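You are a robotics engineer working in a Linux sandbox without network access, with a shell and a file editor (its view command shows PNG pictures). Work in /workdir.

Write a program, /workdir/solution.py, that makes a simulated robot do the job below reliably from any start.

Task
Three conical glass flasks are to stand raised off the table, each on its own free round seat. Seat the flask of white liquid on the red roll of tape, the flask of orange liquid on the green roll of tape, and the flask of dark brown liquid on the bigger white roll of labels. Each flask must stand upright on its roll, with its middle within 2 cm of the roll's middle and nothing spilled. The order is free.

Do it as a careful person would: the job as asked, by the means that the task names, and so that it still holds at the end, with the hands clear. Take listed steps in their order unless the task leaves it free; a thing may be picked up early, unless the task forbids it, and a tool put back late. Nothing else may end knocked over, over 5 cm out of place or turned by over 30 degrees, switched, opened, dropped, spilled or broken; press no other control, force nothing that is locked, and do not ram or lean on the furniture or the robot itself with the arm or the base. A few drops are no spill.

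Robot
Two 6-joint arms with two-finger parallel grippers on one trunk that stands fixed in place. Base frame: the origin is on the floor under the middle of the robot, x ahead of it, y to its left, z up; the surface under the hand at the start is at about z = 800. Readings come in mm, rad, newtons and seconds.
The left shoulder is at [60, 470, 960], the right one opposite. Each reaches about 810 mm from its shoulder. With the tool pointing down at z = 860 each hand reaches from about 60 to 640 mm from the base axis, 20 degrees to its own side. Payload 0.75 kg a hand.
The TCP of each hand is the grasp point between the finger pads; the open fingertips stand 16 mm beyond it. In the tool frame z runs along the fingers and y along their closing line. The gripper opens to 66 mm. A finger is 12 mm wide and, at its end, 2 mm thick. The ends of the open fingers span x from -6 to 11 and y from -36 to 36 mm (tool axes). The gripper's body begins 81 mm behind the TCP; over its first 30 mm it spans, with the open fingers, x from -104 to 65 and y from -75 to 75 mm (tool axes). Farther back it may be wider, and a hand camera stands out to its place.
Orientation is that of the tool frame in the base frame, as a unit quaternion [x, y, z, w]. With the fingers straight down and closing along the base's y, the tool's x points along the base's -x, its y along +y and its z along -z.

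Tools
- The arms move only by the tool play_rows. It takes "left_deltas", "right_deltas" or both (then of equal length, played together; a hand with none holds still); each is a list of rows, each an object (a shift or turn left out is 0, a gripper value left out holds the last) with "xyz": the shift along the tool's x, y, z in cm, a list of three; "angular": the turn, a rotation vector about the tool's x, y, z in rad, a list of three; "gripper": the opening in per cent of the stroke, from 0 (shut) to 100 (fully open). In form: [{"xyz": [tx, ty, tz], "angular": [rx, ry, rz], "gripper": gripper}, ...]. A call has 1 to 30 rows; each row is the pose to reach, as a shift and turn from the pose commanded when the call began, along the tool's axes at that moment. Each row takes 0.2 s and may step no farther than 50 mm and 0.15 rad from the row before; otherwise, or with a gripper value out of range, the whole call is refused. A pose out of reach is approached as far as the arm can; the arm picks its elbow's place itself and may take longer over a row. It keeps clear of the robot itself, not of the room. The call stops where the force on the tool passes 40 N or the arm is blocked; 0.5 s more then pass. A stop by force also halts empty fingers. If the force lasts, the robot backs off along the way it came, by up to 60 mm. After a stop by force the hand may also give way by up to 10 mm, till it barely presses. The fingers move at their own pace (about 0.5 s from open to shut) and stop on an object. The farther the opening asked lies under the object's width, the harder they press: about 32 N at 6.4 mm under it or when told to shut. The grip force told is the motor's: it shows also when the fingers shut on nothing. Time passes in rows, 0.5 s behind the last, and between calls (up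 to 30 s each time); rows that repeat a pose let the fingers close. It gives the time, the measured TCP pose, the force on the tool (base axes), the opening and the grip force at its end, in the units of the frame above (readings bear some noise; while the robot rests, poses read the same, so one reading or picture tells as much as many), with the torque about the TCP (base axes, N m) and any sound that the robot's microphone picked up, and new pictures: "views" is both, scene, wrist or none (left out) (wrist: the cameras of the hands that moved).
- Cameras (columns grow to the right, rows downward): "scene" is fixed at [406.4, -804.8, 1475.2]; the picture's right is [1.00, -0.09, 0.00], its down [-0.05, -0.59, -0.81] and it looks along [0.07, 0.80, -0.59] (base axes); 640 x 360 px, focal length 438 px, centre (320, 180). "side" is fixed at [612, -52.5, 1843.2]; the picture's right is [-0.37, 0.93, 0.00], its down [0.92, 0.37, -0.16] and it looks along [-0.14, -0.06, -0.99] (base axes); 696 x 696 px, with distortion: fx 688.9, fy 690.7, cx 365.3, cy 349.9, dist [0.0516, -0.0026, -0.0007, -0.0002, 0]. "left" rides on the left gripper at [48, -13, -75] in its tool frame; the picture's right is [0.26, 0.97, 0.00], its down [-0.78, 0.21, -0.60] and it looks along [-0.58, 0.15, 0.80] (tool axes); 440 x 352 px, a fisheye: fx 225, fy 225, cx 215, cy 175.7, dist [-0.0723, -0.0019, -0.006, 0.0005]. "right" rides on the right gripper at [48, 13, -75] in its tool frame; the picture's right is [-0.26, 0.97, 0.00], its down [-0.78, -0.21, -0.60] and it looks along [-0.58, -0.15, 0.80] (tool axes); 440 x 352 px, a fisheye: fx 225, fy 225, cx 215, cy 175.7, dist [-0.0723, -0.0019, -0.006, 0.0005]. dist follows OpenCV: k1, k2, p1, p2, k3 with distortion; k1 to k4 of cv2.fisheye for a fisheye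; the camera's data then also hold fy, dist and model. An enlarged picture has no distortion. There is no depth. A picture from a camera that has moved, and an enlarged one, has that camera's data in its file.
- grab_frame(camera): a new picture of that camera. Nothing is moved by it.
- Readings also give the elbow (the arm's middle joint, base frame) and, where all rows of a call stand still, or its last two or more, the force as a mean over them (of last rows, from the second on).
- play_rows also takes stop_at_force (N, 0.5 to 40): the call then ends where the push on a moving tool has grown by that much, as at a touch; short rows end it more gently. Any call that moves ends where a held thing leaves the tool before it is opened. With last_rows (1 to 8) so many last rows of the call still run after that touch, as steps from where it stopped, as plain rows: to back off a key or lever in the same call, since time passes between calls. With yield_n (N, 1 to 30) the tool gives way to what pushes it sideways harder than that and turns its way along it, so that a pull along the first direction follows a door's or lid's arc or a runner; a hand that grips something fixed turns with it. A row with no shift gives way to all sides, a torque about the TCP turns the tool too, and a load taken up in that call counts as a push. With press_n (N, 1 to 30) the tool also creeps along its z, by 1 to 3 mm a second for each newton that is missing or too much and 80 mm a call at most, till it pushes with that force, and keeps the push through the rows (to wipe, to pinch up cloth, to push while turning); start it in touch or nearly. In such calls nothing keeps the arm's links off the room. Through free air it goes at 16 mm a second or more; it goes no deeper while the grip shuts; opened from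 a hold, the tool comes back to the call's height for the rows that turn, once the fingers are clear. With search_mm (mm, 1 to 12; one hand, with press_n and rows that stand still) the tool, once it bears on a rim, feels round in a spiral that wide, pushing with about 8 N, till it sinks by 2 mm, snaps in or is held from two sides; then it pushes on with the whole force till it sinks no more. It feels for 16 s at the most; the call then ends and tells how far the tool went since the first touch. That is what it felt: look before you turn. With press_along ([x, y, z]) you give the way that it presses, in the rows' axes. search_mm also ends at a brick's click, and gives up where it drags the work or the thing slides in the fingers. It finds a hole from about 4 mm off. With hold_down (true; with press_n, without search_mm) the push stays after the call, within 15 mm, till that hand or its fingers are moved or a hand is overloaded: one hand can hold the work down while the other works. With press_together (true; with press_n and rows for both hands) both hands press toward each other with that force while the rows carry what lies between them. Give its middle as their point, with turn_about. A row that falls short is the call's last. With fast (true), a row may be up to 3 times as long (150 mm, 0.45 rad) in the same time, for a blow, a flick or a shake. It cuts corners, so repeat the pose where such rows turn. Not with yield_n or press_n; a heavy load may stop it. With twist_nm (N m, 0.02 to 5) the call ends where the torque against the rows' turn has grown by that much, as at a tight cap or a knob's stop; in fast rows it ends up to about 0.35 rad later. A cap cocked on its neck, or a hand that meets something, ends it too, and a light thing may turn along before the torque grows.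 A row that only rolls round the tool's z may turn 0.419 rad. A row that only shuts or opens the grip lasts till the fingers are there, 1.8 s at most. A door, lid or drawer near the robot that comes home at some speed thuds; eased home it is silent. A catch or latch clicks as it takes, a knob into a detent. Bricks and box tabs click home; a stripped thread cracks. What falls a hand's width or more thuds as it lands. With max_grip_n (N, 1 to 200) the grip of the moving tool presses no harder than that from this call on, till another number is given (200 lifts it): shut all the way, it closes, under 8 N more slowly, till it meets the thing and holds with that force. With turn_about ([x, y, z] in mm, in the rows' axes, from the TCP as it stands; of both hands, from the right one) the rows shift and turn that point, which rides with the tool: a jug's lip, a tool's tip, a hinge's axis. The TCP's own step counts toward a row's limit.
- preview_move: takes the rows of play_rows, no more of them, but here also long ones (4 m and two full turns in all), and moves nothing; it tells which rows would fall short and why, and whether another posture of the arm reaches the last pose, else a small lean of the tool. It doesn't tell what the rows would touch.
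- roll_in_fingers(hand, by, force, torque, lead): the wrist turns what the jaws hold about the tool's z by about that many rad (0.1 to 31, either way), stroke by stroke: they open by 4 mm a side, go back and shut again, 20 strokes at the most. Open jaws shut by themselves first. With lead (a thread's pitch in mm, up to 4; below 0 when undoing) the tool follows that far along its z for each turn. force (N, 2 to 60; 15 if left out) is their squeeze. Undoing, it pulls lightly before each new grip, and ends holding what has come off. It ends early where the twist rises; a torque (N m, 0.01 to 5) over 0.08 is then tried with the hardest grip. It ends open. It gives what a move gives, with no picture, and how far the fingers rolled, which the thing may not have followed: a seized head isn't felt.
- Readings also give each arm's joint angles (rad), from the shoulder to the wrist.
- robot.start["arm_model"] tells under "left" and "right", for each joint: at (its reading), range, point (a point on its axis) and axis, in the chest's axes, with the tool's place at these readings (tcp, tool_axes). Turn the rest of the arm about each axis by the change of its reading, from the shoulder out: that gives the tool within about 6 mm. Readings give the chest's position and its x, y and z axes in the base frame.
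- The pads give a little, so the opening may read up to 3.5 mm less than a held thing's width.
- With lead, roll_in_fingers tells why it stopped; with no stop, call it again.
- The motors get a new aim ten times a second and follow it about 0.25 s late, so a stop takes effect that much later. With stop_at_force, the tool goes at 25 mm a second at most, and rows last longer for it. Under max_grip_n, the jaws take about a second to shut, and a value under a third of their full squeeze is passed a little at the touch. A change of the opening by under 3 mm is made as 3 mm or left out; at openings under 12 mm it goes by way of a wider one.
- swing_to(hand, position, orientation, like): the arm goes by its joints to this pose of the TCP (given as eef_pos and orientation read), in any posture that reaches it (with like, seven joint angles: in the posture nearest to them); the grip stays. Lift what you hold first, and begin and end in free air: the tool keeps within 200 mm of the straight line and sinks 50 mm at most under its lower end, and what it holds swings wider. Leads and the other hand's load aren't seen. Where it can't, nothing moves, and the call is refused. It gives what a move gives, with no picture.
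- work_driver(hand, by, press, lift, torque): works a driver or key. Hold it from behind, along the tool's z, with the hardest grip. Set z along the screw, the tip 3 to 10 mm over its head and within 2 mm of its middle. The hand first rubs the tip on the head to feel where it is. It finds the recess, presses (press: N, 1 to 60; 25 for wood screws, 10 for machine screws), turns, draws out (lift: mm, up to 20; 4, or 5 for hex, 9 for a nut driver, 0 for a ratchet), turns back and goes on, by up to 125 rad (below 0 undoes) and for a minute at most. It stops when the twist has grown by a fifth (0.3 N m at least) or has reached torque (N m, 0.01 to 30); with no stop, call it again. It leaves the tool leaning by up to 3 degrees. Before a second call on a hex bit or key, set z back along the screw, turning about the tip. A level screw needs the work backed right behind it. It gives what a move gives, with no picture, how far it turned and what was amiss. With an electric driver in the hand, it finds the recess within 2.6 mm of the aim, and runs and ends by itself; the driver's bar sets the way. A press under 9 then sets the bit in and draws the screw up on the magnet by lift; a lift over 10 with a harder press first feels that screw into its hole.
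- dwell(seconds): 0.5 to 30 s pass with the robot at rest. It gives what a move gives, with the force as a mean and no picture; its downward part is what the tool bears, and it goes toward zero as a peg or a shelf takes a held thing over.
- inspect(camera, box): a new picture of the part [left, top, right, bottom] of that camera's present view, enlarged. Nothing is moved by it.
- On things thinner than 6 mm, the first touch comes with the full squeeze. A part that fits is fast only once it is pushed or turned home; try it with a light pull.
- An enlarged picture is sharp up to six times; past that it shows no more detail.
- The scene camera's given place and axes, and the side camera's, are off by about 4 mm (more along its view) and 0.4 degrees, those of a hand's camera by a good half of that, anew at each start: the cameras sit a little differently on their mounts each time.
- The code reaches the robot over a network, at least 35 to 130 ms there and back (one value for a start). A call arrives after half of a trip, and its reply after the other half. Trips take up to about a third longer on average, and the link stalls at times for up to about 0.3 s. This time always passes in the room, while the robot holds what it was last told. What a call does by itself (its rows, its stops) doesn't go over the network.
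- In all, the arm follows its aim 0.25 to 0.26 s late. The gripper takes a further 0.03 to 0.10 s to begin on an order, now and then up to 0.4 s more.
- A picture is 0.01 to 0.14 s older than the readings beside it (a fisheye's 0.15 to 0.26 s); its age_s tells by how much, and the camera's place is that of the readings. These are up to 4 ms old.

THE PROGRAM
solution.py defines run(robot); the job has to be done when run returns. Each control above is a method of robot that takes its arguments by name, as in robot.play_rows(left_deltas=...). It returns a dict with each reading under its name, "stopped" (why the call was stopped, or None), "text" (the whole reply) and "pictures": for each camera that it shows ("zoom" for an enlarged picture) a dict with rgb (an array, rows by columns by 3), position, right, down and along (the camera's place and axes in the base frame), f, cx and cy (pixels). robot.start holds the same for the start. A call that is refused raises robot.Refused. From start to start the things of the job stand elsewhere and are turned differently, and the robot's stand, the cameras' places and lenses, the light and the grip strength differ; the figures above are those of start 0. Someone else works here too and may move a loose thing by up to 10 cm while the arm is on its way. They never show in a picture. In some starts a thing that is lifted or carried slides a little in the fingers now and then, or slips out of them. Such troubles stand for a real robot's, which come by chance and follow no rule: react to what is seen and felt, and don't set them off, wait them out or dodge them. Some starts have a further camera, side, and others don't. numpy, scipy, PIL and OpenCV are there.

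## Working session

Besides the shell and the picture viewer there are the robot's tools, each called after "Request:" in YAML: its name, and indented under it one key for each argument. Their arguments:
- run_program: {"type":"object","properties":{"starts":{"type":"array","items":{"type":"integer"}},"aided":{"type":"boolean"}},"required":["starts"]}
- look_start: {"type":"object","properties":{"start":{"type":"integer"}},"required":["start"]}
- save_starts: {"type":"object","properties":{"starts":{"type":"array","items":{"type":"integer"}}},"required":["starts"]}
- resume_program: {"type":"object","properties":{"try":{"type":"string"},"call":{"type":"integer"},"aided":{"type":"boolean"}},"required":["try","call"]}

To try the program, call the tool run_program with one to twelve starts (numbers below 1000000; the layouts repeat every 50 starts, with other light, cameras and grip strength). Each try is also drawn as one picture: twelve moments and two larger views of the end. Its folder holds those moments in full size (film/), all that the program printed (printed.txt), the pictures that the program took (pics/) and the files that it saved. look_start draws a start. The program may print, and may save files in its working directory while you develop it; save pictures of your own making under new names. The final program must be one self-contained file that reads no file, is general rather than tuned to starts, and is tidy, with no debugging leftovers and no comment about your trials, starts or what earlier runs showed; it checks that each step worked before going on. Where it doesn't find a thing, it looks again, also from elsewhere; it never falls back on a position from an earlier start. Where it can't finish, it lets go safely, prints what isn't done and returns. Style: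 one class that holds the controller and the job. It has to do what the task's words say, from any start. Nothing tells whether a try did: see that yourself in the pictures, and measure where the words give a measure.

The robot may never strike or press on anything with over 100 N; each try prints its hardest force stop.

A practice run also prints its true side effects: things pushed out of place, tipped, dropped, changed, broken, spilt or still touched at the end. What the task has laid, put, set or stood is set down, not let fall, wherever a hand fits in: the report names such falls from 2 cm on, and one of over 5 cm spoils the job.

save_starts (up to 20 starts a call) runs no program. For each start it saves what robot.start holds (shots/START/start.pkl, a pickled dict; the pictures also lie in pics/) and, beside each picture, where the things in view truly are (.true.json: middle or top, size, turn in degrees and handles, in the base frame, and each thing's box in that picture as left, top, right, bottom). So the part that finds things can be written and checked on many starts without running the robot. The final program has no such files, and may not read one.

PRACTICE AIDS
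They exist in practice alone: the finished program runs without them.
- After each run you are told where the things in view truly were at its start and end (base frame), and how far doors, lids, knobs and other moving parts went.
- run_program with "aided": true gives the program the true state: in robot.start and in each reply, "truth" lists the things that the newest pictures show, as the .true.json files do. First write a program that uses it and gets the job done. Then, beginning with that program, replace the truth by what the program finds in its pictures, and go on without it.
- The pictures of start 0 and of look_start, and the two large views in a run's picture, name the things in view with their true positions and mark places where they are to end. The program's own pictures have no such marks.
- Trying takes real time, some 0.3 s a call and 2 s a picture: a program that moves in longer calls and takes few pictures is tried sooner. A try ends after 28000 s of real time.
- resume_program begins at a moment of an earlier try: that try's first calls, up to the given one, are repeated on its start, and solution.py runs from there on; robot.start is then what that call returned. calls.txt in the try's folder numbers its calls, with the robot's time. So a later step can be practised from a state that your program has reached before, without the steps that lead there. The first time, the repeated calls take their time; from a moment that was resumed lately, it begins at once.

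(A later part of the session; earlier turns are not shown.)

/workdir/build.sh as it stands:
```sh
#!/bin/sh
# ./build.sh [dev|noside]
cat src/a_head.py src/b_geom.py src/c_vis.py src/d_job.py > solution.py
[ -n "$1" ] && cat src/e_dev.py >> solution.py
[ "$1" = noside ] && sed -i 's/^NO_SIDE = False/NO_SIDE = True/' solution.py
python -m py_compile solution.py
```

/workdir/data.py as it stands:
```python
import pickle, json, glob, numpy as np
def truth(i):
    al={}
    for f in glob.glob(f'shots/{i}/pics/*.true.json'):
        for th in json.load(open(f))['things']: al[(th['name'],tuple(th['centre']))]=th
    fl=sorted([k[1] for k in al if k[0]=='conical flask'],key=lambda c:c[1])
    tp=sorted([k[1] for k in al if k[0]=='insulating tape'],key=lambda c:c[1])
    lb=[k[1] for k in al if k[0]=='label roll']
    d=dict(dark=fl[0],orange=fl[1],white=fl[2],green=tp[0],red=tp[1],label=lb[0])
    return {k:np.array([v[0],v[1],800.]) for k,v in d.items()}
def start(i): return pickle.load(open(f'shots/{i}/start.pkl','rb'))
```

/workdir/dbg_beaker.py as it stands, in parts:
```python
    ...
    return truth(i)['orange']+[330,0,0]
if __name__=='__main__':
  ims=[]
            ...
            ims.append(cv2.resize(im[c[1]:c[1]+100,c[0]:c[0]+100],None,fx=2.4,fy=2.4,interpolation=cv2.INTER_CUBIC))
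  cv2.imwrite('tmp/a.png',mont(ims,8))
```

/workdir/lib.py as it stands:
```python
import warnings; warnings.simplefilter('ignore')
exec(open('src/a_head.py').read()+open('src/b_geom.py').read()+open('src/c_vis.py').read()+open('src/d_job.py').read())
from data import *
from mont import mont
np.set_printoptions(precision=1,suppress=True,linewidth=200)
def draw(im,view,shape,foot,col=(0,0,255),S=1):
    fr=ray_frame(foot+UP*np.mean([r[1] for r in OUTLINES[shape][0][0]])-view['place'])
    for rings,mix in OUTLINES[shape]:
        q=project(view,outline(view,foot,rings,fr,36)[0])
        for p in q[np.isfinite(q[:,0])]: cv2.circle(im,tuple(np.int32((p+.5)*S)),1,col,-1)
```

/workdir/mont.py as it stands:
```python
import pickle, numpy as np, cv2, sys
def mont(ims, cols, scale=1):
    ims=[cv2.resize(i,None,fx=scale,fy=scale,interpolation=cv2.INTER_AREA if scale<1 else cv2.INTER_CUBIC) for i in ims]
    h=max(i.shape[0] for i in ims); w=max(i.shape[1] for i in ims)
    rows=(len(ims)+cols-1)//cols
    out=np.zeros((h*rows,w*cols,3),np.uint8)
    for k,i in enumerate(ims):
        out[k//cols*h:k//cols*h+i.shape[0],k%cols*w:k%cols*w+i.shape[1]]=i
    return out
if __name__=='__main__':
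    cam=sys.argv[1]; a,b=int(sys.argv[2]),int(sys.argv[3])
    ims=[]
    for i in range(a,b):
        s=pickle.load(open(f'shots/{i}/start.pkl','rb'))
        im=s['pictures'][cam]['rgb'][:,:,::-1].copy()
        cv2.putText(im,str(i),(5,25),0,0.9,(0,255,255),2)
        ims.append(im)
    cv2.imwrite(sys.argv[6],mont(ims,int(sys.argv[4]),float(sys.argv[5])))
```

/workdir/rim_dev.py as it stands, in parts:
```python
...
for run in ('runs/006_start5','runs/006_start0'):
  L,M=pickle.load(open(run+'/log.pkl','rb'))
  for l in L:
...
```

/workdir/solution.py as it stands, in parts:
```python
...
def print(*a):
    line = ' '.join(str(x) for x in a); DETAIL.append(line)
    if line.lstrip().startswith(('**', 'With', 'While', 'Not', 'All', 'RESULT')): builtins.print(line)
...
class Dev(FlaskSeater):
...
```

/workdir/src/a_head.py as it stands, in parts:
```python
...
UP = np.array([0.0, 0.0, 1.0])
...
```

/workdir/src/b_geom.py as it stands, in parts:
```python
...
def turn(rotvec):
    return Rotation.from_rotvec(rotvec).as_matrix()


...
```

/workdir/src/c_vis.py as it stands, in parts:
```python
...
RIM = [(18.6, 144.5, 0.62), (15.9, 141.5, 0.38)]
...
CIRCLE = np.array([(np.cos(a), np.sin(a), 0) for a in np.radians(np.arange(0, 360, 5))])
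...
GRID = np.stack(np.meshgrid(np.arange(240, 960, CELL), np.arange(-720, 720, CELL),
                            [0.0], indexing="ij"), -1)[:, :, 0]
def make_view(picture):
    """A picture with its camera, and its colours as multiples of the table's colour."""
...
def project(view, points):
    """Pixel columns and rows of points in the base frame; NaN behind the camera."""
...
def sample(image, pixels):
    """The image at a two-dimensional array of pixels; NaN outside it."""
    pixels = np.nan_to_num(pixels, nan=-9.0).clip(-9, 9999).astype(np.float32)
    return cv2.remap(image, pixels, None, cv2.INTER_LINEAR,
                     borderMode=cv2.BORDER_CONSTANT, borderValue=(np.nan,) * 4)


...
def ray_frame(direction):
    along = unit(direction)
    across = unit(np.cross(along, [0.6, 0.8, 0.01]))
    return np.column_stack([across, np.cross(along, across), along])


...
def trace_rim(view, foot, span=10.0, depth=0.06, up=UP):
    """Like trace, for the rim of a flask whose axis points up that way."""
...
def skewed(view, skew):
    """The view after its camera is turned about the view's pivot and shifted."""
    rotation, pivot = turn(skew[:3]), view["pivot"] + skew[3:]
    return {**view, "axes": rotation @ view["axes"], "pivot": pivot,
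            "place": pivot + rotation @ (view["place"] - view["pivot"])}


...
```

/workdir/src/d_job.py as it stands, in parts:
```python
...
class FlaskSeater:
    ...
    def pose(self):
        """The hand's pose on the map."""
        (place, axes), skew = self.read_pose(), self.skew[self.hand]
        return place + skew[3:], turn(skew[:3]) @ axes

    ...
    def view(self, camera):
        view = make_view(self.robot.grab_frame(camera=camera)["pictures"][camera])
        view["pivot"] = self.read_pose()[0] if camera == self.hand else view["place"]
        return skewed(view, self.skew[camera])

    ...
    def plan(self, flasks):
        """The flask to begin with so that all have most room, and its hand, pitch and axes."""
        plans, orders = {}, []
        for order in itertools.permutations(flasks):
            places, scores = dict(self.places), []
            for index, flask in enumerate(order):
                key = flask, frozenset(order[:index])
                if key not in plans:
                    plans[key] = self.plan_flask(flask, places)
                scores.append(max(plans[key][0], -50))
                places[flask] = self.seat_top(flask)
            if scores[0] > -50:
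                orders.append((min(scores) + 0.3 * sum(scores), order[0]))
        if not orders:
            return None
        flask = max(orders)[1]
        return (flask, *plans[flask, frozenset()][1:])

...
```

```bash
cd /workdir && cat > dbg_hold.py <<'EOF'
from lib import *
import sys
def held_shots(run):
    L=pickle.load(open(run+'/log.pkl','rb'))
    return [l for l in L if l['held'] and l['cam']==l['hand'] and l['stage']!='look']
def mkview(l):
    v=make_view(l['pic']); v['pivot']=l['read'][0] if l['cam']==l['hand'] else v['place']
    return skewed(v,l['skew'][l['cam']])
if __name__=='__main__':
  ims=[]
  for s,ts in ((8,(23.5,25.9,30.8,197.1)),(15,(125.4,127.8)),(16,(98.6,100.0)),(10,(130.6,133.2)),(7,(62.3,128.4))):
    for l in held_shots(f'runs/008_start{s}'):
        if min(abs(l['clock']-t) for t in ts)>.05: continue
        v=mkview(l); sk=l['skew'][l['hand']]; R=turn(sk[:3])@l['read'][1]; p=l['read'][0]+sk[3:]
        up=R@l['upright']; r=trace_rim(v,p+R@l['hang'],14,.18,up)
        im=cv2.resize(l['pic']['rgb'][:,:,::-1],None,fx=1.5,fy=1.5,interpolation=cv2.INTER_CUBIC)
        for q in project(v,r['foot']+144.5*up+18.6*CIRCLE[::3]@ray_frame(up).T): cv2.circle(im,tuple(np.int32((q+.5)*1.5)),1,(0,0,255),-1)
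        im=im[100:440,150:490].copy(); cv2.putText(im,f"{s} t{l['clock']} sup {r['support']:.2f}",(5,20),0,.6,(0,255,255),2); ims.append(im)
  cv2.imwrite('tmp/a.png',mont(ims,4))
EOF
rm tmp/a.png; python dbg_hold.py
```

```text
(no output)
```

View /workdir/tmp/a.png

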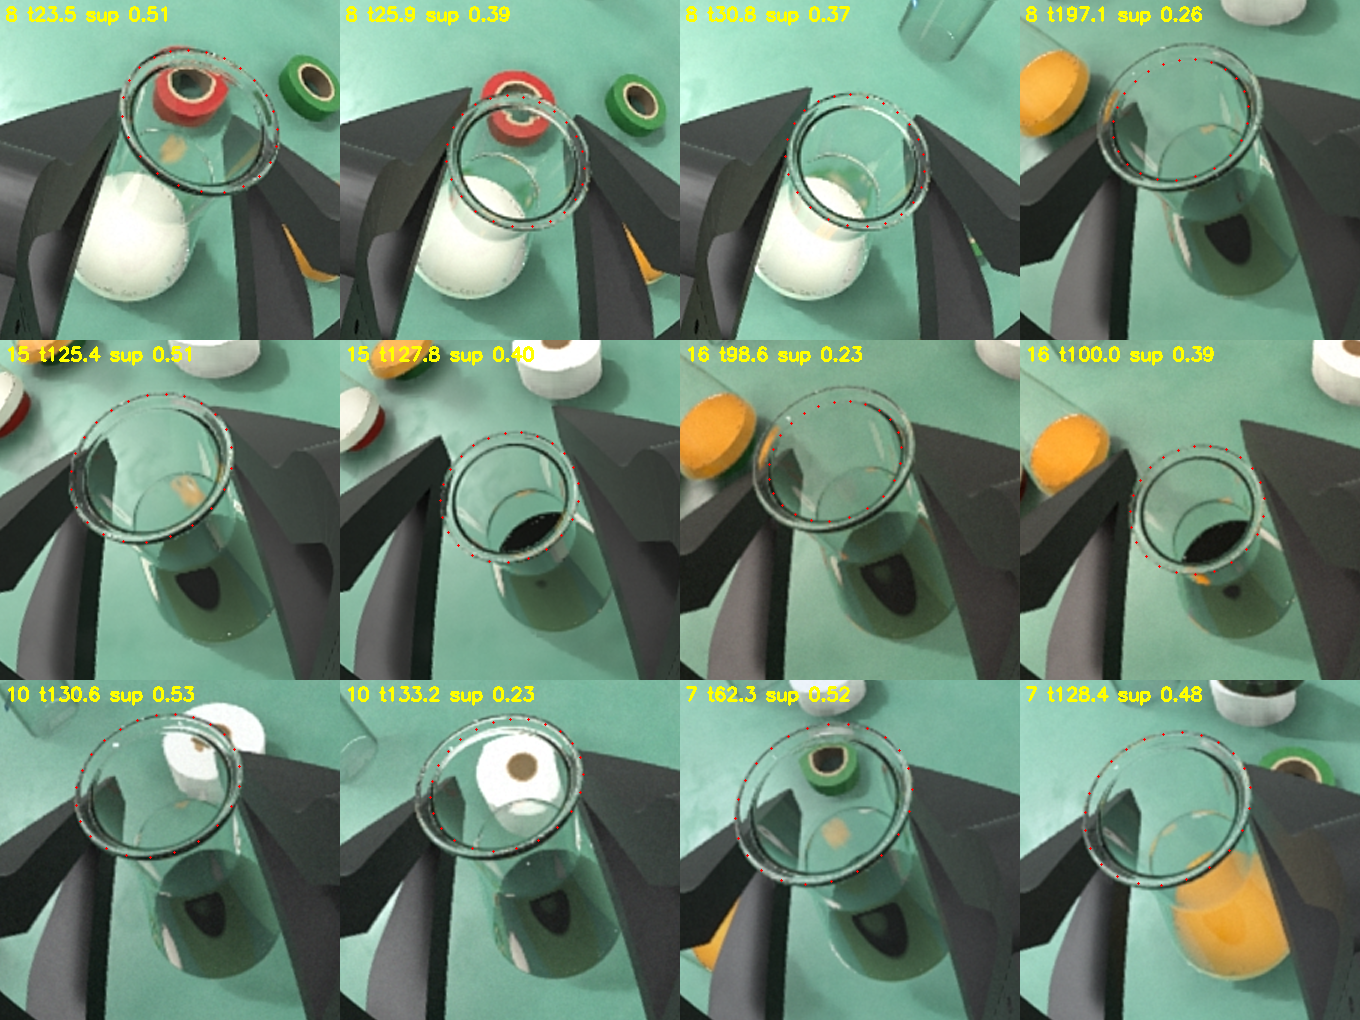

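```bash
cd /workdir && cat > src/f_fine.py <<'EOF'

_play = Dev.play
def fine_play(self, aims, **extra):
    if not self.held or extra or self.stage == 'down': return _play(self, aims, **extra)
    for a in aims:
        try: _play(self, [a])
        finally:
            self.robot.grab_frame(camera=self.hand); T = self.robot.T[self.held]
            print('   row t', self.robot.clock, 'w', self.reading[self.hand + '_gripper_width'], 'F', self.reading[self.hand + '_grip_force'], 'tcp', self.pose()[0], 'foot-tcp', T - self.pose()[0], 'z', T[2] - 800, 'tilt', self.robot.tilt[self.held])
Dev.play = fine_play
ROUNDS = 5
EOF
sed -i 's/^            if scores\[0\] > -50:/            if scores and scores[0] > -50:/' src/d_job.py
./build.sh dev; cat src/f_fine.py >> solution.py
```

```text
(no output)
```

Request:
run_program:
  starts: [10,15,16]
  aided: true

```text
start 10: the program ran to its end; ended at 166 s after 231 calls; force stops 0; side effects: none; picture: runs/009_start10/film.png
truly, at the start (base frame, mm): conical flask middle [420.0, 150.0, 872.0], turned 180.0 degrees; insulating tape middle [503.0, 250.0, 809.0], turned 34.0 degrees; conical flask middle [420.0, 0.0, 872.0], turned 180.0 degrees; insulating tape middle [532.0, 131.0, 809.0], turned -15.0 degrees; conical flask middle [420.0, -150.0, 872.0], turned 180.0 degrees; label roll middle [615.0, -178.0, 820.0], turned 130.0 degrees
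truly, at the end (base frame, mm): conical flask middle [497.0, 251.0, 891.0], turned -159.0 degrees; insulating tape middle [498.0, 248.0, 809.0], turned 35.0 degrees; conical flask middle [534.0, 128.0, 891.0], turned -160.0 degrees; insulating tape middle [535.0, 129.0, 809.0], turned -15.0 degrees; conical flask middle [611.0, -178.0, 912.0], turned 166.0 degrees; label roll middle [615.0, -178.0, 820.0], turned 130.0 degrees; cross screwdriver middle [550.0, -500.0, 815.0], turned -170.0 degrees; pliers middle [550.0, -428.0, 808.0], turned -5.0 degrees
  ** SLID white [-18.2  -1.8   6.3] t 30.8
All three flasks are seated.
RESULT white: 3 (est 6) z 19 tilt 0; orange: 1 (est 3) z 19 tilt 0; dark: 4 (est 2) z 40 tilt 0; t 166.0

start 15: the program ran to its end; ended at 207 s after 287 calls; force stops 0; side effects: none; picture: runs/009_start15/film.png
truly, at the start (base frame, mm): conical flask middle [420.0, 250.0, 872.0], turned -180.0 degrees; insulating tape middle [571.0, 179.0, 809.0], turned 95.0 degrees; conical flask middle [420.0, 100.0, 872.0], turned -180.0 degrees; insulating tape middle [664.0, 140.0, 809.0], turned 170.0 degrees; conical flask middle [420.0, -50.0, 872.0], turned -180.0 degrees; label roll middle [629.0, -38.0, 820.0], turned 129.0 degrees; pliers middle [550.0, -328.0, 808.0], turned -5.0 degrees; glass beaker middle [750.0, 100.0, 850.0], turned 180.0 degrees; cross screwdriver middle [550.0, -400.0, 815.0], turned -170.0 degrees
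truly, at the end (base frame, mm): conical flask middle [567.0, 180.0, 891.0], turned -172.0 degrees; insulating tape middle [573.0, 178.0, 809.0], turned 94.0 degrees; conical flask middle [663.0, 142.0, 891.0], turned -165.0 degrees; insulating tape middle [666.0, 140.0, 809.0], turned 169.0 degrees; conical flask middle [621.0, -32.0, 912.0], turned 171.0 degrees; label roll middle [629.0, -38.0, 820.0], turned 128.0 degrees; cross screwdriver middle [550.0, -400.0, 815.0], turned -170.0 degrees; pliers middle [550.0, -328.0, 808.0], turned -5.0 degrees
  ** STOP 85.0 stopped in row 1 (left hand): the held thing left the tool; the commanded pose is now the measured one [('stopped in row 1 (left hand)', 'the held thing left the tool; the commanded pose is now the measured one')]
With the flask of white liquid: stopped in row 1 (left hand): the held thing left the tool; the commanded pose is now the measured one
With the flask of white liquid: the fingers do not hold the neck
All three flasks are seated.
RESULT white: 6 (est 5) z 19 tilt 0; orange: 4 (est 3) z 19 tilt 0; dark: 10 (est 11) z 40 tilt 0; t 206.9

start 16: the program ran to its end; ended at 154 s after 224 calls; force stops 0; side effects: none; picture: runs/009_start16/film.png
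truly, at the start (base frame, mm): conical flask middle [420.0, 100.0, 872.0], turned 180.0 degrees; insulating tape middle [544.0, 30.0, 809.0], turned 91.0 degrees; conical flask middle [420.0, -50.0, 872.0], turned 180.0 degrees; insulating tape middle [551.0, -70.0, 809.0], turned -45.0 degrees; conical flask middle [420.0, -200.0, 872.0], turned 180.0 degrees; label roll middle [590.0, -345.0, 820.0], turned -88.0 degrees; pliers middle [550.0, -478.0, 808.0], turned -5.0 degrees; cross screwdriver middle [550.0, -550.0, 815.0], turned -170.0 degrees
truly, at the end (base frame, mm): conical flask middle [542.0, 29.0, 891.0], turned -180.0 degrees; conical flask middle [548.0, -71.0, 891.0], turned 174.0 degrees; conical flask middle [585.0, -348.0, 912.0], turned 157.0 degrees; label roll middle [590.0, -345.0, 820.0], turned -88.0 degrees; pliers middle [550.0, -478.0, 808.0], turned -5.0 degrees; cross screwdriver middle [550.0, -550.0, 815.0], turned -170.0 degrees; sponge middle [450.0, 840.0, 816.0]
All three flasks are seated.
RESULT white: 1 (est 1) z 19 tilt 0; orange: 2 (est 2) z 19 tilt 0; dark: 6 (est 6) z 40 tilt 0; t 153.3
```

```bash
cd /workdir; grep -B9 -A8 "SLID" runs/009_start10/detail.txt | cut -c1-150; echo; grep -B12 -A22 "STOP" runs/009_start15/detail.txt | cut -c1-150
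```

```text
  settle [ 1.  -0.6 -0.2]
  look 4 rot [ 1.2 -1.8 -3.6] shift [ -0.9 -11.8   6.3] label:0 orange:0 white:0
  hold w 32.4 neck [-0.6  0.6 -2.3] NO RIM slid 0.0 foot [422.7 152.2 799.6] t 25.8
   row t 26.8 w 32.4 F 30.1 tcp [424.3 152.2 927.5] foot-tcp [  -5.3   -1.2 -126.5] z 1.0 tilt 1
   row t 27.8 w 32.4 F 30.1 tcp [423.1 152.3 933.1] foot-tcp [  -5.1   -0.3 -125.1] z 8.0 tilt 2
   row t 28.8 w 34.3 F 0.6 tcp [423.9 152.  949.4] foot-tcp [  -5.9   -0.  -148.4] z 1.0 tilt 1
   row t 29.8 w 33.9 F 30.2 tcp [424.7 152.3 954.2] foot-tcp [  -4.7   -0.3 -147.2] z 7.0 tilt 1
   row t 30.8 w 33.9 F 29.9 tcp [425.7 151.5 961.2] foot-tcp [  -4.7   -1.5 -147.2] z 14.0 tilt 1
  settle [ -0.8  -0.3 -15. ] [ 1.  -0.8 -3.2]
  ** SLID white [-18.2  -1.8   6.3] t 30.8
  hold w 33.9 neck [-18.9  -1.2   4. ]  slid 19.3 foot [420.  154.7 814.9] t 30.8
    follow [ 4.7 -1.4  0. ] missing  rel err [1.  0.3 0.4] tilt 2
   row t 32.7 w 33.9 F 29.6 tcp [432.5 154.6 968.7] foot-tcp [  -8.5    0.4 -147.7] z 21.0 tilt 2
   row t 33.8 w 33.9 F 30.2 tcp [433.5 157.2 977.2] foot-tcp [  -7.5   -0.2 -147.2] z 30.0 tilt 2
   row t 34.8 w 33.9 F 29.3 tcp [434.5 160.9 983.9] foot-tcp [  -7.5    0.1 -146.9] z 37.0 tilt 2
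   row t 35.8 w 33.9 F 29.6 tcp [435.8 164.3 978. ] foot-tcp [  -7.8    0.7 -147. ] z 31.0 tilt 1
   row t 36.8 w 33.9 F 29.9 tcp [437.9 166.1 977.7] foot-tcp [  -7.9    0.9 -146.7] z 31.0 tilt 1
   row t 37.8 w 33.9 F 29.6 tcp [441.  170.1 977.2] foot-tcp [  -7.     0.9 -146.2] z 31.0 tilt 1

  settle [0.8 0.  0.2]
  look 4 rot [-0.4 -1.1  1.2] shift [ 2.2 -4.1  7.4] label:1 orange:0 red:0 white:0
  hold w 33.1 neck [-1.3 -1.2 -0.8]  slid 4.1 foot [416.  248.1 803.5] t 77.5
   row t 78.5 w 33.1 F 33.2 tcp [417.9 247.  946.2] foot-tcp [   3.1    3.  -131.2] z 15.0 tilt 0
   row t 79.4 w 33.1 F 33.0 tcp [418.1 247.  957.8] foot-tcp [   2.9    3.  -131.8] z 26.0 tilt 0
   row t 80.3 w 33.1 F 33.1 tcp [417.7 246.6 968.8] foot-tcp [   2.3    3.4 -131.8] z 37.0 tilt 0
  settle [ 0.2 -0.5  3.1]
  hold w 33.1 neck [-1.6 -1.3 -0.9]  slid 0.3 foot [416.5 247.6 840. ] t 80.3
    follow [ 0.4 -1.2  0. ] missing  rel err [ 0.  -1.8  2.5] tilt 0
   row t 82.0 w 33.1 F 32.7 tcp [430.8 240.  964.7] foot-tcp [   2.2    5.  -132.7] z 32.0 tilt 1
   row t 82.8 w 33.1 F 33.1 tcp [444.3 235.2 964.8] foot-tcp [   1.7    5.8 -131.8] z 33.0 tilt 1
   row t 83.8 w 34.6 F 0.0 tcp [456.8 226.9 965.1] foot-tcp [   9.2    1.1 -163.1] z 2.0 tilt 2
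  ** STOP 85.0 stopped in row 1 (left hand): the held thing left the tool; the commanded pose is now the measured one [('stopped in row 1 (left hand)'
   row t 85.0 w 0.0 F 25.8 tcp [460.5 225.7 964.9] foot-tcp [   6.5    0.3 -164.9] z 0.0 tilt 0
With the flask of white liquid: stopped in row 1 (left hand): the held thing left the tool; the commanded pose is now the measured one
  glide [0.5 1.1 6.4]
MAP red[568 177 800]e[-3 -2] white[464 224 800]e[-3 -2] green[660 138 800]e[-6 -2] orange[659 140 819]e[-4 -2] label[625 -39 800]e[-4 -1] dark[416 -50
PLAN white left pitch 30 head 5 t 91.5 cpu 0.1
  look 15 rot [0.2 0.9 2.3] shift [ 6.7 -1.9 14. ] label:0 orange:0 red:1 white:1
  settle [-0.7 -0.7 -1.3]
  look 6 rot [-1.  -1.4  1.3] shift [ 2.4 -2.9  5.5] label:1 orange:1 red:0 white:0
  settle [-0.8 -0.2 -2.6]
  look 4 rot [-0.7 -1.4  1.1] shift [ 2.4 -4.1  3. ] label:1 orange:1 red:1 white:0
  settle [-0.1 -0.5  0.4]
  look 4 rot [-0.6 -1.4  1.1] shift [ 1.7 -3.7  4.7] label:1 orange:0 white:1
  hold w 33.1 neck [-1.7 -1.2 -0.4]  slid 3.1 foot [462.8 224.3 800.4] t 103.9
   row t 104.9 w 33.1 F 33.2 tcp [462.9 224.  930.8] foot-tcp [   2.1    4.  -129.8] z 1.0 tilt 1
   row t 105.8 w 33.1 F 32.7 tcp [463.1 224.9 939. ] foot-tcp [   1.9    4.1 -130. ] z 9.0 tilt 2
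   row t 106.7 w 33.1 F 33.2 tcp [464.  224.  951.5] foot-tcp [   1.     5.  -129.5] z 22.0 tilt 2
   row t 107.6 w 23.2 F 0.0 tcp [464.6 222.3 970.5] foot-tcp [   2.4    4.7 -169.5] z 1.0 tilt 0
  settle [ -0.2   0.7 -14.8] [ 0.4 -1.   4.2]
With the flask of white liquid: the fingers do not hold the neck
  glide [ 0.3 -1.2  1. ]
MAP red[568 177 800]e[-3 -2] white[463 225 800]e[-4 -2] green[660 138 800]e[-6 -2] orange[658 140 819]e[-5 -2] label[625 -39 800]e[-4 -1] dark[416 -50
PLAN white left pitch 30 head 5 t 114.6 cpu 0.1
```

```bash
cd /workdir && cat > dbg_clutter.py <<'EOF'
from lib import *
from dbg_hold import mkview
def edges(view):
    colour=cv2.GaussianBlur(np.log(view['colour']+.1),(0,0),1.0)
    gy,gx=np.gradient(colour,axis=(0,1))
    return np.hypot(gx,gy).max(2).astype(np.float32)
ims=[]
for s in (4,6,7,9,11,12,13,15):
    L=pickle.load(open(f'runs/008_start{s}/log.pkl','rb'))
    for l in L[2:4]:
        v=mkview(l); e=sample(edges(v),project(v,GRID+800*UP))
        im=cv2.cvtColor(np.uint8(np.nan_to_num(e/0.04*255,nan=60).clip(0,255)),cv2.COLOR_GRAY2BGR)
        im[np.nan_to_num(e)>.02,0]=0
        b=l['places']['orange']+[330,0,0]
        cv2.circle(im,(int((b[1]+720)/3),int((b[0]-240)/3)),13,(0,0,255),1)
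        ims.append(im)
cv2.imwrite('tmp/a.png',mont(ims,4))
EOF
rm tmp/a.png; python dbg_clutter.py
```

```text
(no output)
```

View /workdir/tmp/a.png

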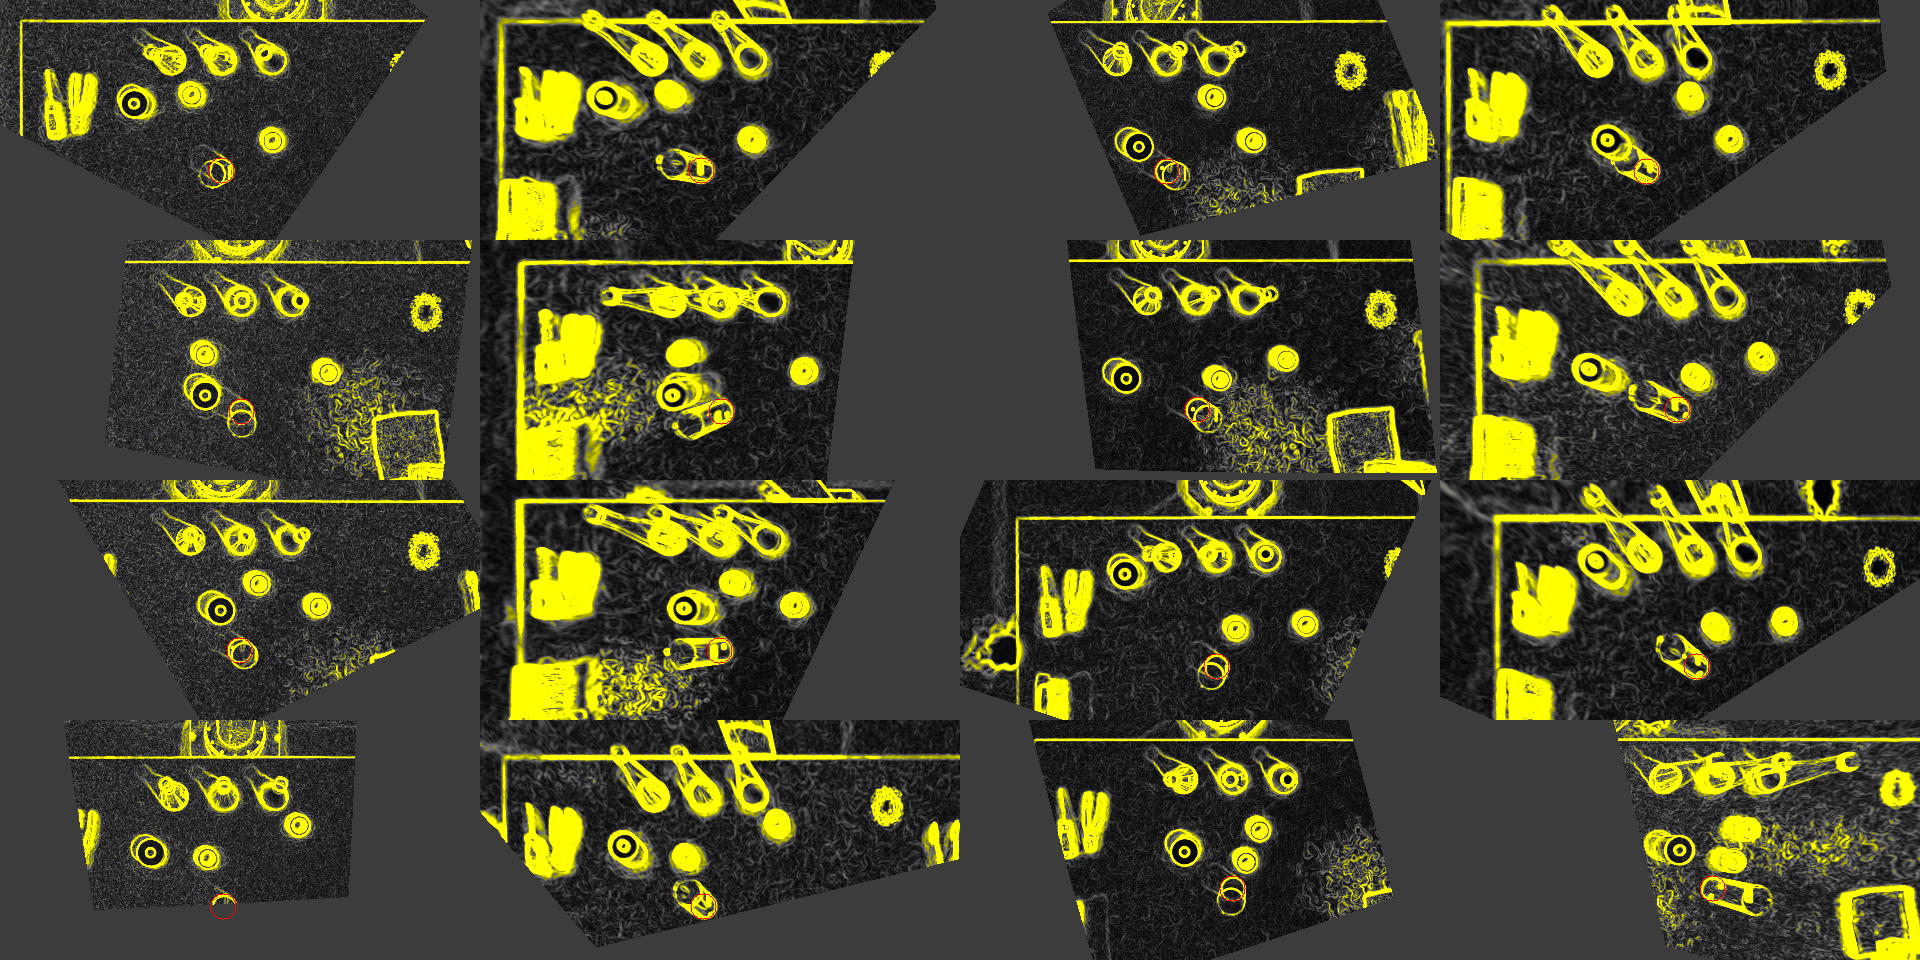

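```bash
cd /workdir && cat > mkheld.py <<'EOF'
from lib import *
from dbg_hold import *
D=[]
for run in sorted(glob.glob('runs/00[78]_*'))+sorted(glob.glob('runs/009_*')):
    L=pickle.load(open(run+'/log.pkl','rb')); k=0
    for i,l in enumerate(L):
        if l['held'] and l['cam']==l['hand'] and l['stage']!='look':
            k+=1
            if '009' in run and k%5: continue
            l=dict(l); l['run']=run[5:]; D.append(l)
pickle.dump(D,open('tmp/held.pkl','wb')); print(len(D))
EOF
python mkheld.py
cat > rim_dev2.py <<'EOF'
from lib import *
from dbg_hold import *
import sys,time
D=pickle.load(open('tmp/held.pkl','rb'))
def lines(v,sat,k):
    grey = cv2.GaussianBlur(v["colour"].mean(2), (0, 0), 0.6)
    filled = cv2.morphologyEx(grey, cv2.MORPH_CLOSE, cv2.getStructuringElement(cv2.MORPH_ELLIPSE, (k, k)))
    return np.minimum((filled - grey) / (filled + 0.3) / sat, 1)
def rim2(view, foot, span, depth, up, geo):
    sight = foot + RIM[0][1] * up - view["place"]
    distance, frame = np.linalg.norm(sight), ray_frame(sight)
    circle = CIRCLE[::2] @ ray_frame(up).T
    def darkness(lines, feet):
        d=[np.nan_to_num(sample(lines, project(view, feet[:, None] + radius * circle + height * up))).mean(1) for radius, height, w in RIM]
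        return np.sqrt(d[0]*d[1]) if geo else .62*d[0]+.38*d[1]
    pixel = distance / view["f"]; step=max(pixel,span/12)
    box=np.array([span,span,depth*distance]); cell=step*np.array([1,1,0.6*distance/RIM[0][0]])
    for blur in (0.5*step/pixel,0.1):
        shifts=np.array(list(itertools.product(*(np.linspace(-b,b,2*int(b/c+.5)+1) if b>c/2 else [0] for b,c in zip(box,cell)))))
        feet=foot+shifts@frame.T; dk=darkness(cv2.GaussianBlur(view["lines"], (0, 0), blur), feet)
        if blur!=.1: base=np.median(dk)
        foot=feet[dk.argmax()]
        box,cell=np.minimum(box,cell*1.25),cell/4
    return foot,dk.max()-base
for sat,k,geo in ((.15,7,0),(.15,7,1),(.08,7,1),(.08,5,1),(.05,5,1)):
    out=[]; t=time.time()
    for l in D[::1]:
        v=mkview(l); v['lines']=lines(v,sat,k); sk=l['skew'][l['hand']]; R=turn(sk[:3])@l['read'][1]; p=l['read'][0]+sk[3:]
        up=R@l['upright']; f,s=rim2(v,p-(128+11)*up,16,.27,up,geo)
        out.append([*(R.T@(f+128*up-p)),s,(f-l['T'][l['held']])[2]])
    O=np.array(out); key=[(l['run'],l['held']) for l in D]
    dev=np.array([np.linalg.norm(O[i,:3]-np.median(O[[k==key[i] for k in key],:3],axis=0)) for i in range(len(D))])
    print(sat,k,geo,'dev50/90',np.percentile(dev,[50,90]).round(2),'n>3.5:',(dev>3.5).sum(),'sup pct',np.percentile(O[:,3],[0,2,10,50]).round(2).tolist(),'z err',np.percentile(O[:,4],[2,10,50,90,98]),'%.2fs'%((time.time()-t)/len(D)))
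    print('    ',[(D[i]['run'][-4:],D[i]['clock'],round(O[i,4]),round(O[i,3],2)) for i in range(len(D)) if abs(O[i,4])>6.5].__repr__().replace('np.float64',''))
EOF
python rim_dev2.py
```

```text
238
0.15 7 0 dev50/90 [0.7 8.6] n>3.5: 63 sup pct [0.3, 0.34, 0.38, 0.47] z err [-13.8 -11.1   0.2   2.6   3.9] 0.07s
     [('art0', 96.2, -11, (0.32)), ('art0', 99.5, -12, (0.4)), ('art3', 25.8, -15, (0.37)), ('art3', 28.2, -14, (0.36)), ('rt11', 58.6, -12, (0.31)), ('rt11', 60.6, -13, (0.3)), ('rt11', 99.5, -13, (0.36)), ('rt12', 24.1, -14, (0.34)), ('rt12', 30.2, -11, (0.36)), ('rt13', 58.9, -11, (0.39)), ('rt13', 66.9, -13, (0.34)), ('rt14', 56.9, -12, (0.36)), ('rt15', 27.4, -13, (0.38)), ('rt15', 127.8, -14, (0.46)), ('rt16', 98.6, -13, (0.36)), ('rt16', 122.7, -12, (0.37)), ('art4', 98.8, -11, (0.38)), ('art7', 59.8, -12, (0.39)), ('art7', 128.4, -12, (0.39)), ('art7', 154.0, -11, (0.41)), ('art7', 158.9, -12, (0.35)), ('art8', 23.5, -7, (0.38)), ('art8', 130.0, -8, (0.4)), ('art8', 132.1, -12, (0.39)), ('art8', 135.2, -11, (0.39)), ('art9', 66.6, -12, (0.39)), ('rt10', 39.7, -18, (0.45)), ('rt10', 44.7, -18, (0.48)), ('rt10', 127.7, 7, (0.44)), ('rt10', 132.9, -7, (0.39)), ('rt10', 138.1, -7, (0.43)), ('rt10', 143.3, -13, (0.45)), ('rt10', 148.7, -9, (0.35)), ('rt15', 31.8, -12, (0.4)), ('rt15', 36.3, -13, (0.39)), ('rt16', 28.9, -9, (0.36))]
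0.15 7 1 dev50/90 [0.4 2.4] n>3.5: 15 sup pct [0.31, 0.37, 0.42, 0.49] z err [-4.6 -1.3  0.8  2.7  4.1] 0.07s
     [('rt11', 99.5, -8, (0.35)), ('rt16', 100.0, 9, (0.37)), ('rt10', 127.7, 7, (0.45))]
0.08 7 1 dev50/90 [0.5 2.2] n>3.5: 15 sup pct [0.35, 0.4, 0.44, 0.51] z err [-4.7 -1.3  1.1  2.9  4.6] 0.07s
     [('rt11', 99.5, -7, (0.35)), ('rt16', 100.0, 10, (0.43)), ('rt10', 127.7, 7, (0.46)), ('rt10', 138.1, -7, (0.41))]
0.08 5 1 dev50/90 [0.4 1.7] n>3.5: 12 sup pct [0.32, 0.41, 0.46, 0.52] z err [-3.6 -0.9  1.1  2.9  4.1] 0.07s
     [('rt11', 99.5, -8, (0.32)), ('rt16', 100.0, 10, (0.4)), ('rt10', 127.7, 7, (0.48))]
0.05 5 1 dev50/90 [0.4 1.7] n>3.5: 11 sup pct [0.31, 0.41, 0.46, 0.52] z err [-2.4 -0.9  1.2  3.   4.2] 0.07s
     [('rt16', 100.0, 9, (0.43)), ('rt10', 127.7, 7, (0.48))]
```

```bash
cd /workdir; ls; cat build.sh; wc -l src/*; cat src/a_head.py src/b_geom.py
```

```text
__pycache__
base.py
build.sh
calib.py
calib2.py
cstat.py
data.py
dbg_beaker.py
dbg_clutter.py
dbg_hold.py
dbg_rim.py
dbg_rim2.py
dbg_white.py
fric.py
kin.py
lib.py
m2.py
mkheld.py
mont.py
pics
rim_dev.py
rim_dev2.py
runs
shots
show.py
solution.py
src
start0
test_fix.py
test_hand.py
test_plan.py
test_plan0.py
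tmp
vis0.py
#!/bin/sh
# ./build.sh [dev|noside]
cat src/a_head.py src/b_geom.py src/c_vis.py src/d_job.py > solution.py
[ -n "$1" ] && cat src/e_dev.py >> solution.py
[ "$1" = noside ] && sed -i 's/^NO_SIDE = False/NO_SIDE = True/' solution.py
python -m py_compile solution.py
   47 src/a_head.py
  199 src/aided.py
  135 src/b_geom.py
  293 src/c_vis.py
  271 src/c_vis_old.py
  425 src/d_job.py
  104 src/e_dev.py
   11 src/f_fine.py
 1485 total
"""Seat three conical flasks on their rolls.

Each flask is taken by the neck from the side, with the hand camera on top. The fixed
cameras map the table, and the hand camera ties the soft arm to that map.
Lengths are in mm, angles in rad, and a thing's place is the middle of its foot.
"""
import itertools

import cv2
import numpy as np
from scipy.optimize import least_squares
from scipy.spatial.transform import Rotation

SEAT_OF = {"white": "red", "orange": "green", "dark": "label"}
TITLE = {"white": "flask of white liquid", "orange": "flask of orange liquid",
         "dark": "flask of dark brown liquid", "red": "red tape", "green": "green tape",
         "label": "label roll"}
OUTWARD = {"left": 1.0, "right": -1.0}
UP = np.array([0.0, 0.0, 1.0])
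TABLE_Z = 800.0

# Bodies as stacks of cylinders: radius, bottom, top.
FLASK_BODY = [(42, 0, 25), (38, 25, 50), (32, 50, 75), (26, 75, 100), (20, 100, 145)]
BODY = {"white": FLASK_BODY, "orange": FLASK_BODY, "dark": FLASK_BODY,
        "red": [(31, 0, 19)], "green": [(31, 0, 19)], "label": [(40, 0, 40)]}
HEIGHT = {name: body[-1][2] for name, body in BODY.items()}

# The open hand as balls in the tool frame: x, y, z, radius.
HAND_BALLS = np.array(
    [(2, side * y, z, r) for side in (1, -1)
     for y, z, r in ((35, 8, 9), (40, -20, 13), (48, -52, 20))]
    + [(0, y, -98, 28) for y in (-52, -26, 0, 26, 52)]
    + [(50, 0, -82, 24), (-50, 0, -102, 28), (-80, 0, -102, 33),
       (0, 0, -145, 38), (0, 0, -200, 40)], float)
FOREARM_RADIUS = 35.0

GRIP_HEIGHT = 128.0     # of the grip above the flask's foot
NECK_WIDTHS = (27, 40)  # what the gripper may read on a neck
STANDOFF = 100.0        # where the straight way in to a neck begins
WITHDRAWAL = 60.0       # the straight way out
CLEARANCE = 18.0        # under a carried flask
LAST_LOOK = 108.0       # a carried flask stops this short of its seat, to leave it in view
TRANSIT_Z = 1100.0
MOVE_RANGE = 135.0      # how far from its last place a thing is looked for first
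WELL_SEATED = 13.0
PITCHES = np.radians([30, 38, 20, 10])
ROUNDS = 14


# ---------------------------------------------------------------- geometry

def unit(vector):
    return vector / np.linalg.norm(vector, axis=-1, keepdims=True)


def turn(rotvec):
    return Rotation.from_rotvec(rotvec).as_matrix()


def turn_between(start, end):
    """The rotation vector, in base axes, that takes one orientation to another."""
    return Rotation.from_matrix(end @ start.T).as_rotvec()


def apart(a, b):
    """Distance as seen from above."""
    return float(np.hypot(a[0] - b[0], a[1] - b[1]))


def at_level(place, level):
    return np.array([place[0], place[1], level])


def bearing(start, end):
    return np.arctan2(end[1] - start[1], end[0] - start[0])


def ahead(heading):
    return np.array([np.cos(heading), np.sin(heading), 0.0])


def grip_axes(heading, pitch):
    """Tool axes with the fingers pitched down, closing level, and the camera on top."""
    z = ahead(heading) * np.cos(pitch) - UP * np.sin(pitch)
    x = ahead(heading) * np.sin(pitch) + UP * np.cos(pitch)
    return np.column_stack([x, np.cross(z, x), z])


def between(poses, step, angle_step):
    """Places and axes that fill a chain of poses in steps no longer than those given."""
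    places, axes = [poses[0][0][None]], [poses[0][1][None]]
    for (p0, r0), (p1, r1) in zip(poses, poses[1:]):
        swing = turn_between(r0, r1)
        count = max(np.linalg.norm(p1 - p0) / step, np.linalg.norm(swing) / angle_step, 1)
        share = np.linspace(0, 1, int(np.ceil(count)) + 1)[1:, None]
        places.append(p0 + share * (p1 - p0))
        axes.append(turn(share * swing) @ r0)
    return np.concatenate(places), np.concatenate(axes)


def read_arm(model, chest):
    """Link lengths and joint conventions out of the robot's own arm model."""
    point, axis, at = np.array(model["point"]), np.array(model["axis"]), model["at"]
    upper, fore = point[3] - point[1], point[5] - point[3]
    return {"shoulder": point[1] + chest,
            "upper": np.linalg.norm(upper),
            "fore": np.linalg.norm(fore),
            "hand": np.linalg.norm(model["tcp"] - point[5]),
            "crank": np.arctan2(np.cross(UP, upper) @ axis[1], upper[2]) - at[1],
            "sense": np.sign(axis[0][2]),
            "range": np.array(model["range"])}


def arm_postures(arm, places, axes):
    """Joint angles, elbows, wrists and the spare reach for tool poses, with the elbow up."""
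    wrist = places - arm["hand"] * axes[:, :, 2]
    reach = wrist - arm["shoulder"]
    waist = np.arctan2(reach[:, 1], reach[:, 0])
    span = np.linalg.norm(reach, axis=1)
    lean = np.arccos(reach[:, 2] / span)
    a, b = arm["upper"], arm["fore"]
    upper = lean - np.arccos(np.clip((a * a + span ** 2 - b * b) / (2 * a * span), -1, 1))
    fore = lean + np.arccos(np.clip((b * b + span ** 2 - a * a) / (2 * b * span), -1, 1))
    elbow = arm["shoulder"] + a * np.column_stack(
        [np.sin(upper) * np.cos(waist), np.sin(upper) * np.sin(waist), np.cos(upper)])
    m = Rotation.from_euler("ZY", np.column_stack([waist, fore])).inv().as_matrix() @ axes
    shoulder = upper - arm["crank"]
    joints = np.column_stack([
        arm["sense"] * waist, shoulder, np.zeros(len(span)), fore - shoulder,
        arm["sense"] * np.arctan2(m[:, 1, 2], m[:, 0, 2]),
        np.arccos(np.clip(m[:, 2, 2], -1, 1)),
        arm["sense"] * np.arctan2(m[:, 2, 1], -m[:, 2, 0])])
    return joints, elbow, wrist, a + b - span


def arm_poses(arm, joints):
    """Tool places and axes for joint angles."""
    waist, roll, spin = arm["sense"] * joints[:, [0, 4, 6]].T
    upper, fore = joints[:, 1] + arm["crank"], joints[:, 1] + joints[:, 3]
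    link = [Rotation.from_euler("ZY", np.column_stack([waist, lean])) for lean in (upper, fore)]
    axes = (link[1] * Rotation.from_euler("ZYZ", np.column_stack([roll, joints[:, 5], spin]))
            ).as_matrix()
    wrist = arm["shoulder"] + link[0].apply(arm["upper"] * UP) + link[1].apply(arm["fore"] * UP)
    return wrist + arm["hand"] * axes[:, :, 2], axes


def cylinders(places):
    """All bodies as rows of x, y, radius, bottom, top."""
    return np.array([(p[0], p[1], radius, p[2] + bottom, p[2] + top)
                     for name, p in places.items() for radius, bottom, top in BODY[name]]
                    ).reshape(-1, 5)


def least_gap(points, solids, radius=0.0, height=0.0, pad=0.0):
    """The least gap between upright cylinders on the points, grown by pad, and the solids."""
    if not len(solids):
        return np.inf
    x, y, z = (points[..., i, None] for i in range(3))
    across = np.hypot(x - solids[:, 0], y - solids[:, 1]) - solids[:, 2] - radius
    upright = np.maximum(z - solids[:, 4], solids[:, 3] - z - height)
    gap = np.where((across > 0) & (upright > 0),
                   np.hypot(across, upright), np.maximum(across, upright))
    return float((gap.min(-1) - pad).min())


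def path_room(arm, skew, poses, solids, laden=False):
    """The least room along a path of the hand, with or without a flask; -inf if the arm
    can't follow the path with its wrist well bent and its joints off their ends."""
    places, axes = between(poses, 20.0, 0.1)
    joints, elbow, wrist, spare = arm_postures(arm, places - skew[3:], turn(-skew[:3]) @ axes)
    margin = np.minimum(joints - arm["range"][:, 0], arm["range"][:, 1] - joints)
    if (spare.min() < 6 or joints[:, 5].min() < 0.26 or np.delete(margin, 2, 1).min() < 0.2
            or np.abs(np.diff(joints, axis=0)).max(initial=0) > 0.7):
        return -np.inf
    balls = places[:, None] + HAND_BALLS[:, :3] @ axes.transpose(0, 2, 1)
    forearm = wrist[:, None] + np.linspace(0.15, 0.75, 4)[:, None] * (elbow - wrist)[:, None]
    room = min(least_gap(balls, solids, pad=HAND_BALLS[:, 3]),
               least_gap(forearm, solids, pad=FOREARM_RADIUS))
    for radius, bottom, top in FLASK_BODY if laden else []:
        slabs = places + (bottom - GRIP_HEIGHT) * UP
        room = min(room, least_gap(slabs, solids, radius, top - bottom))
    return room
```

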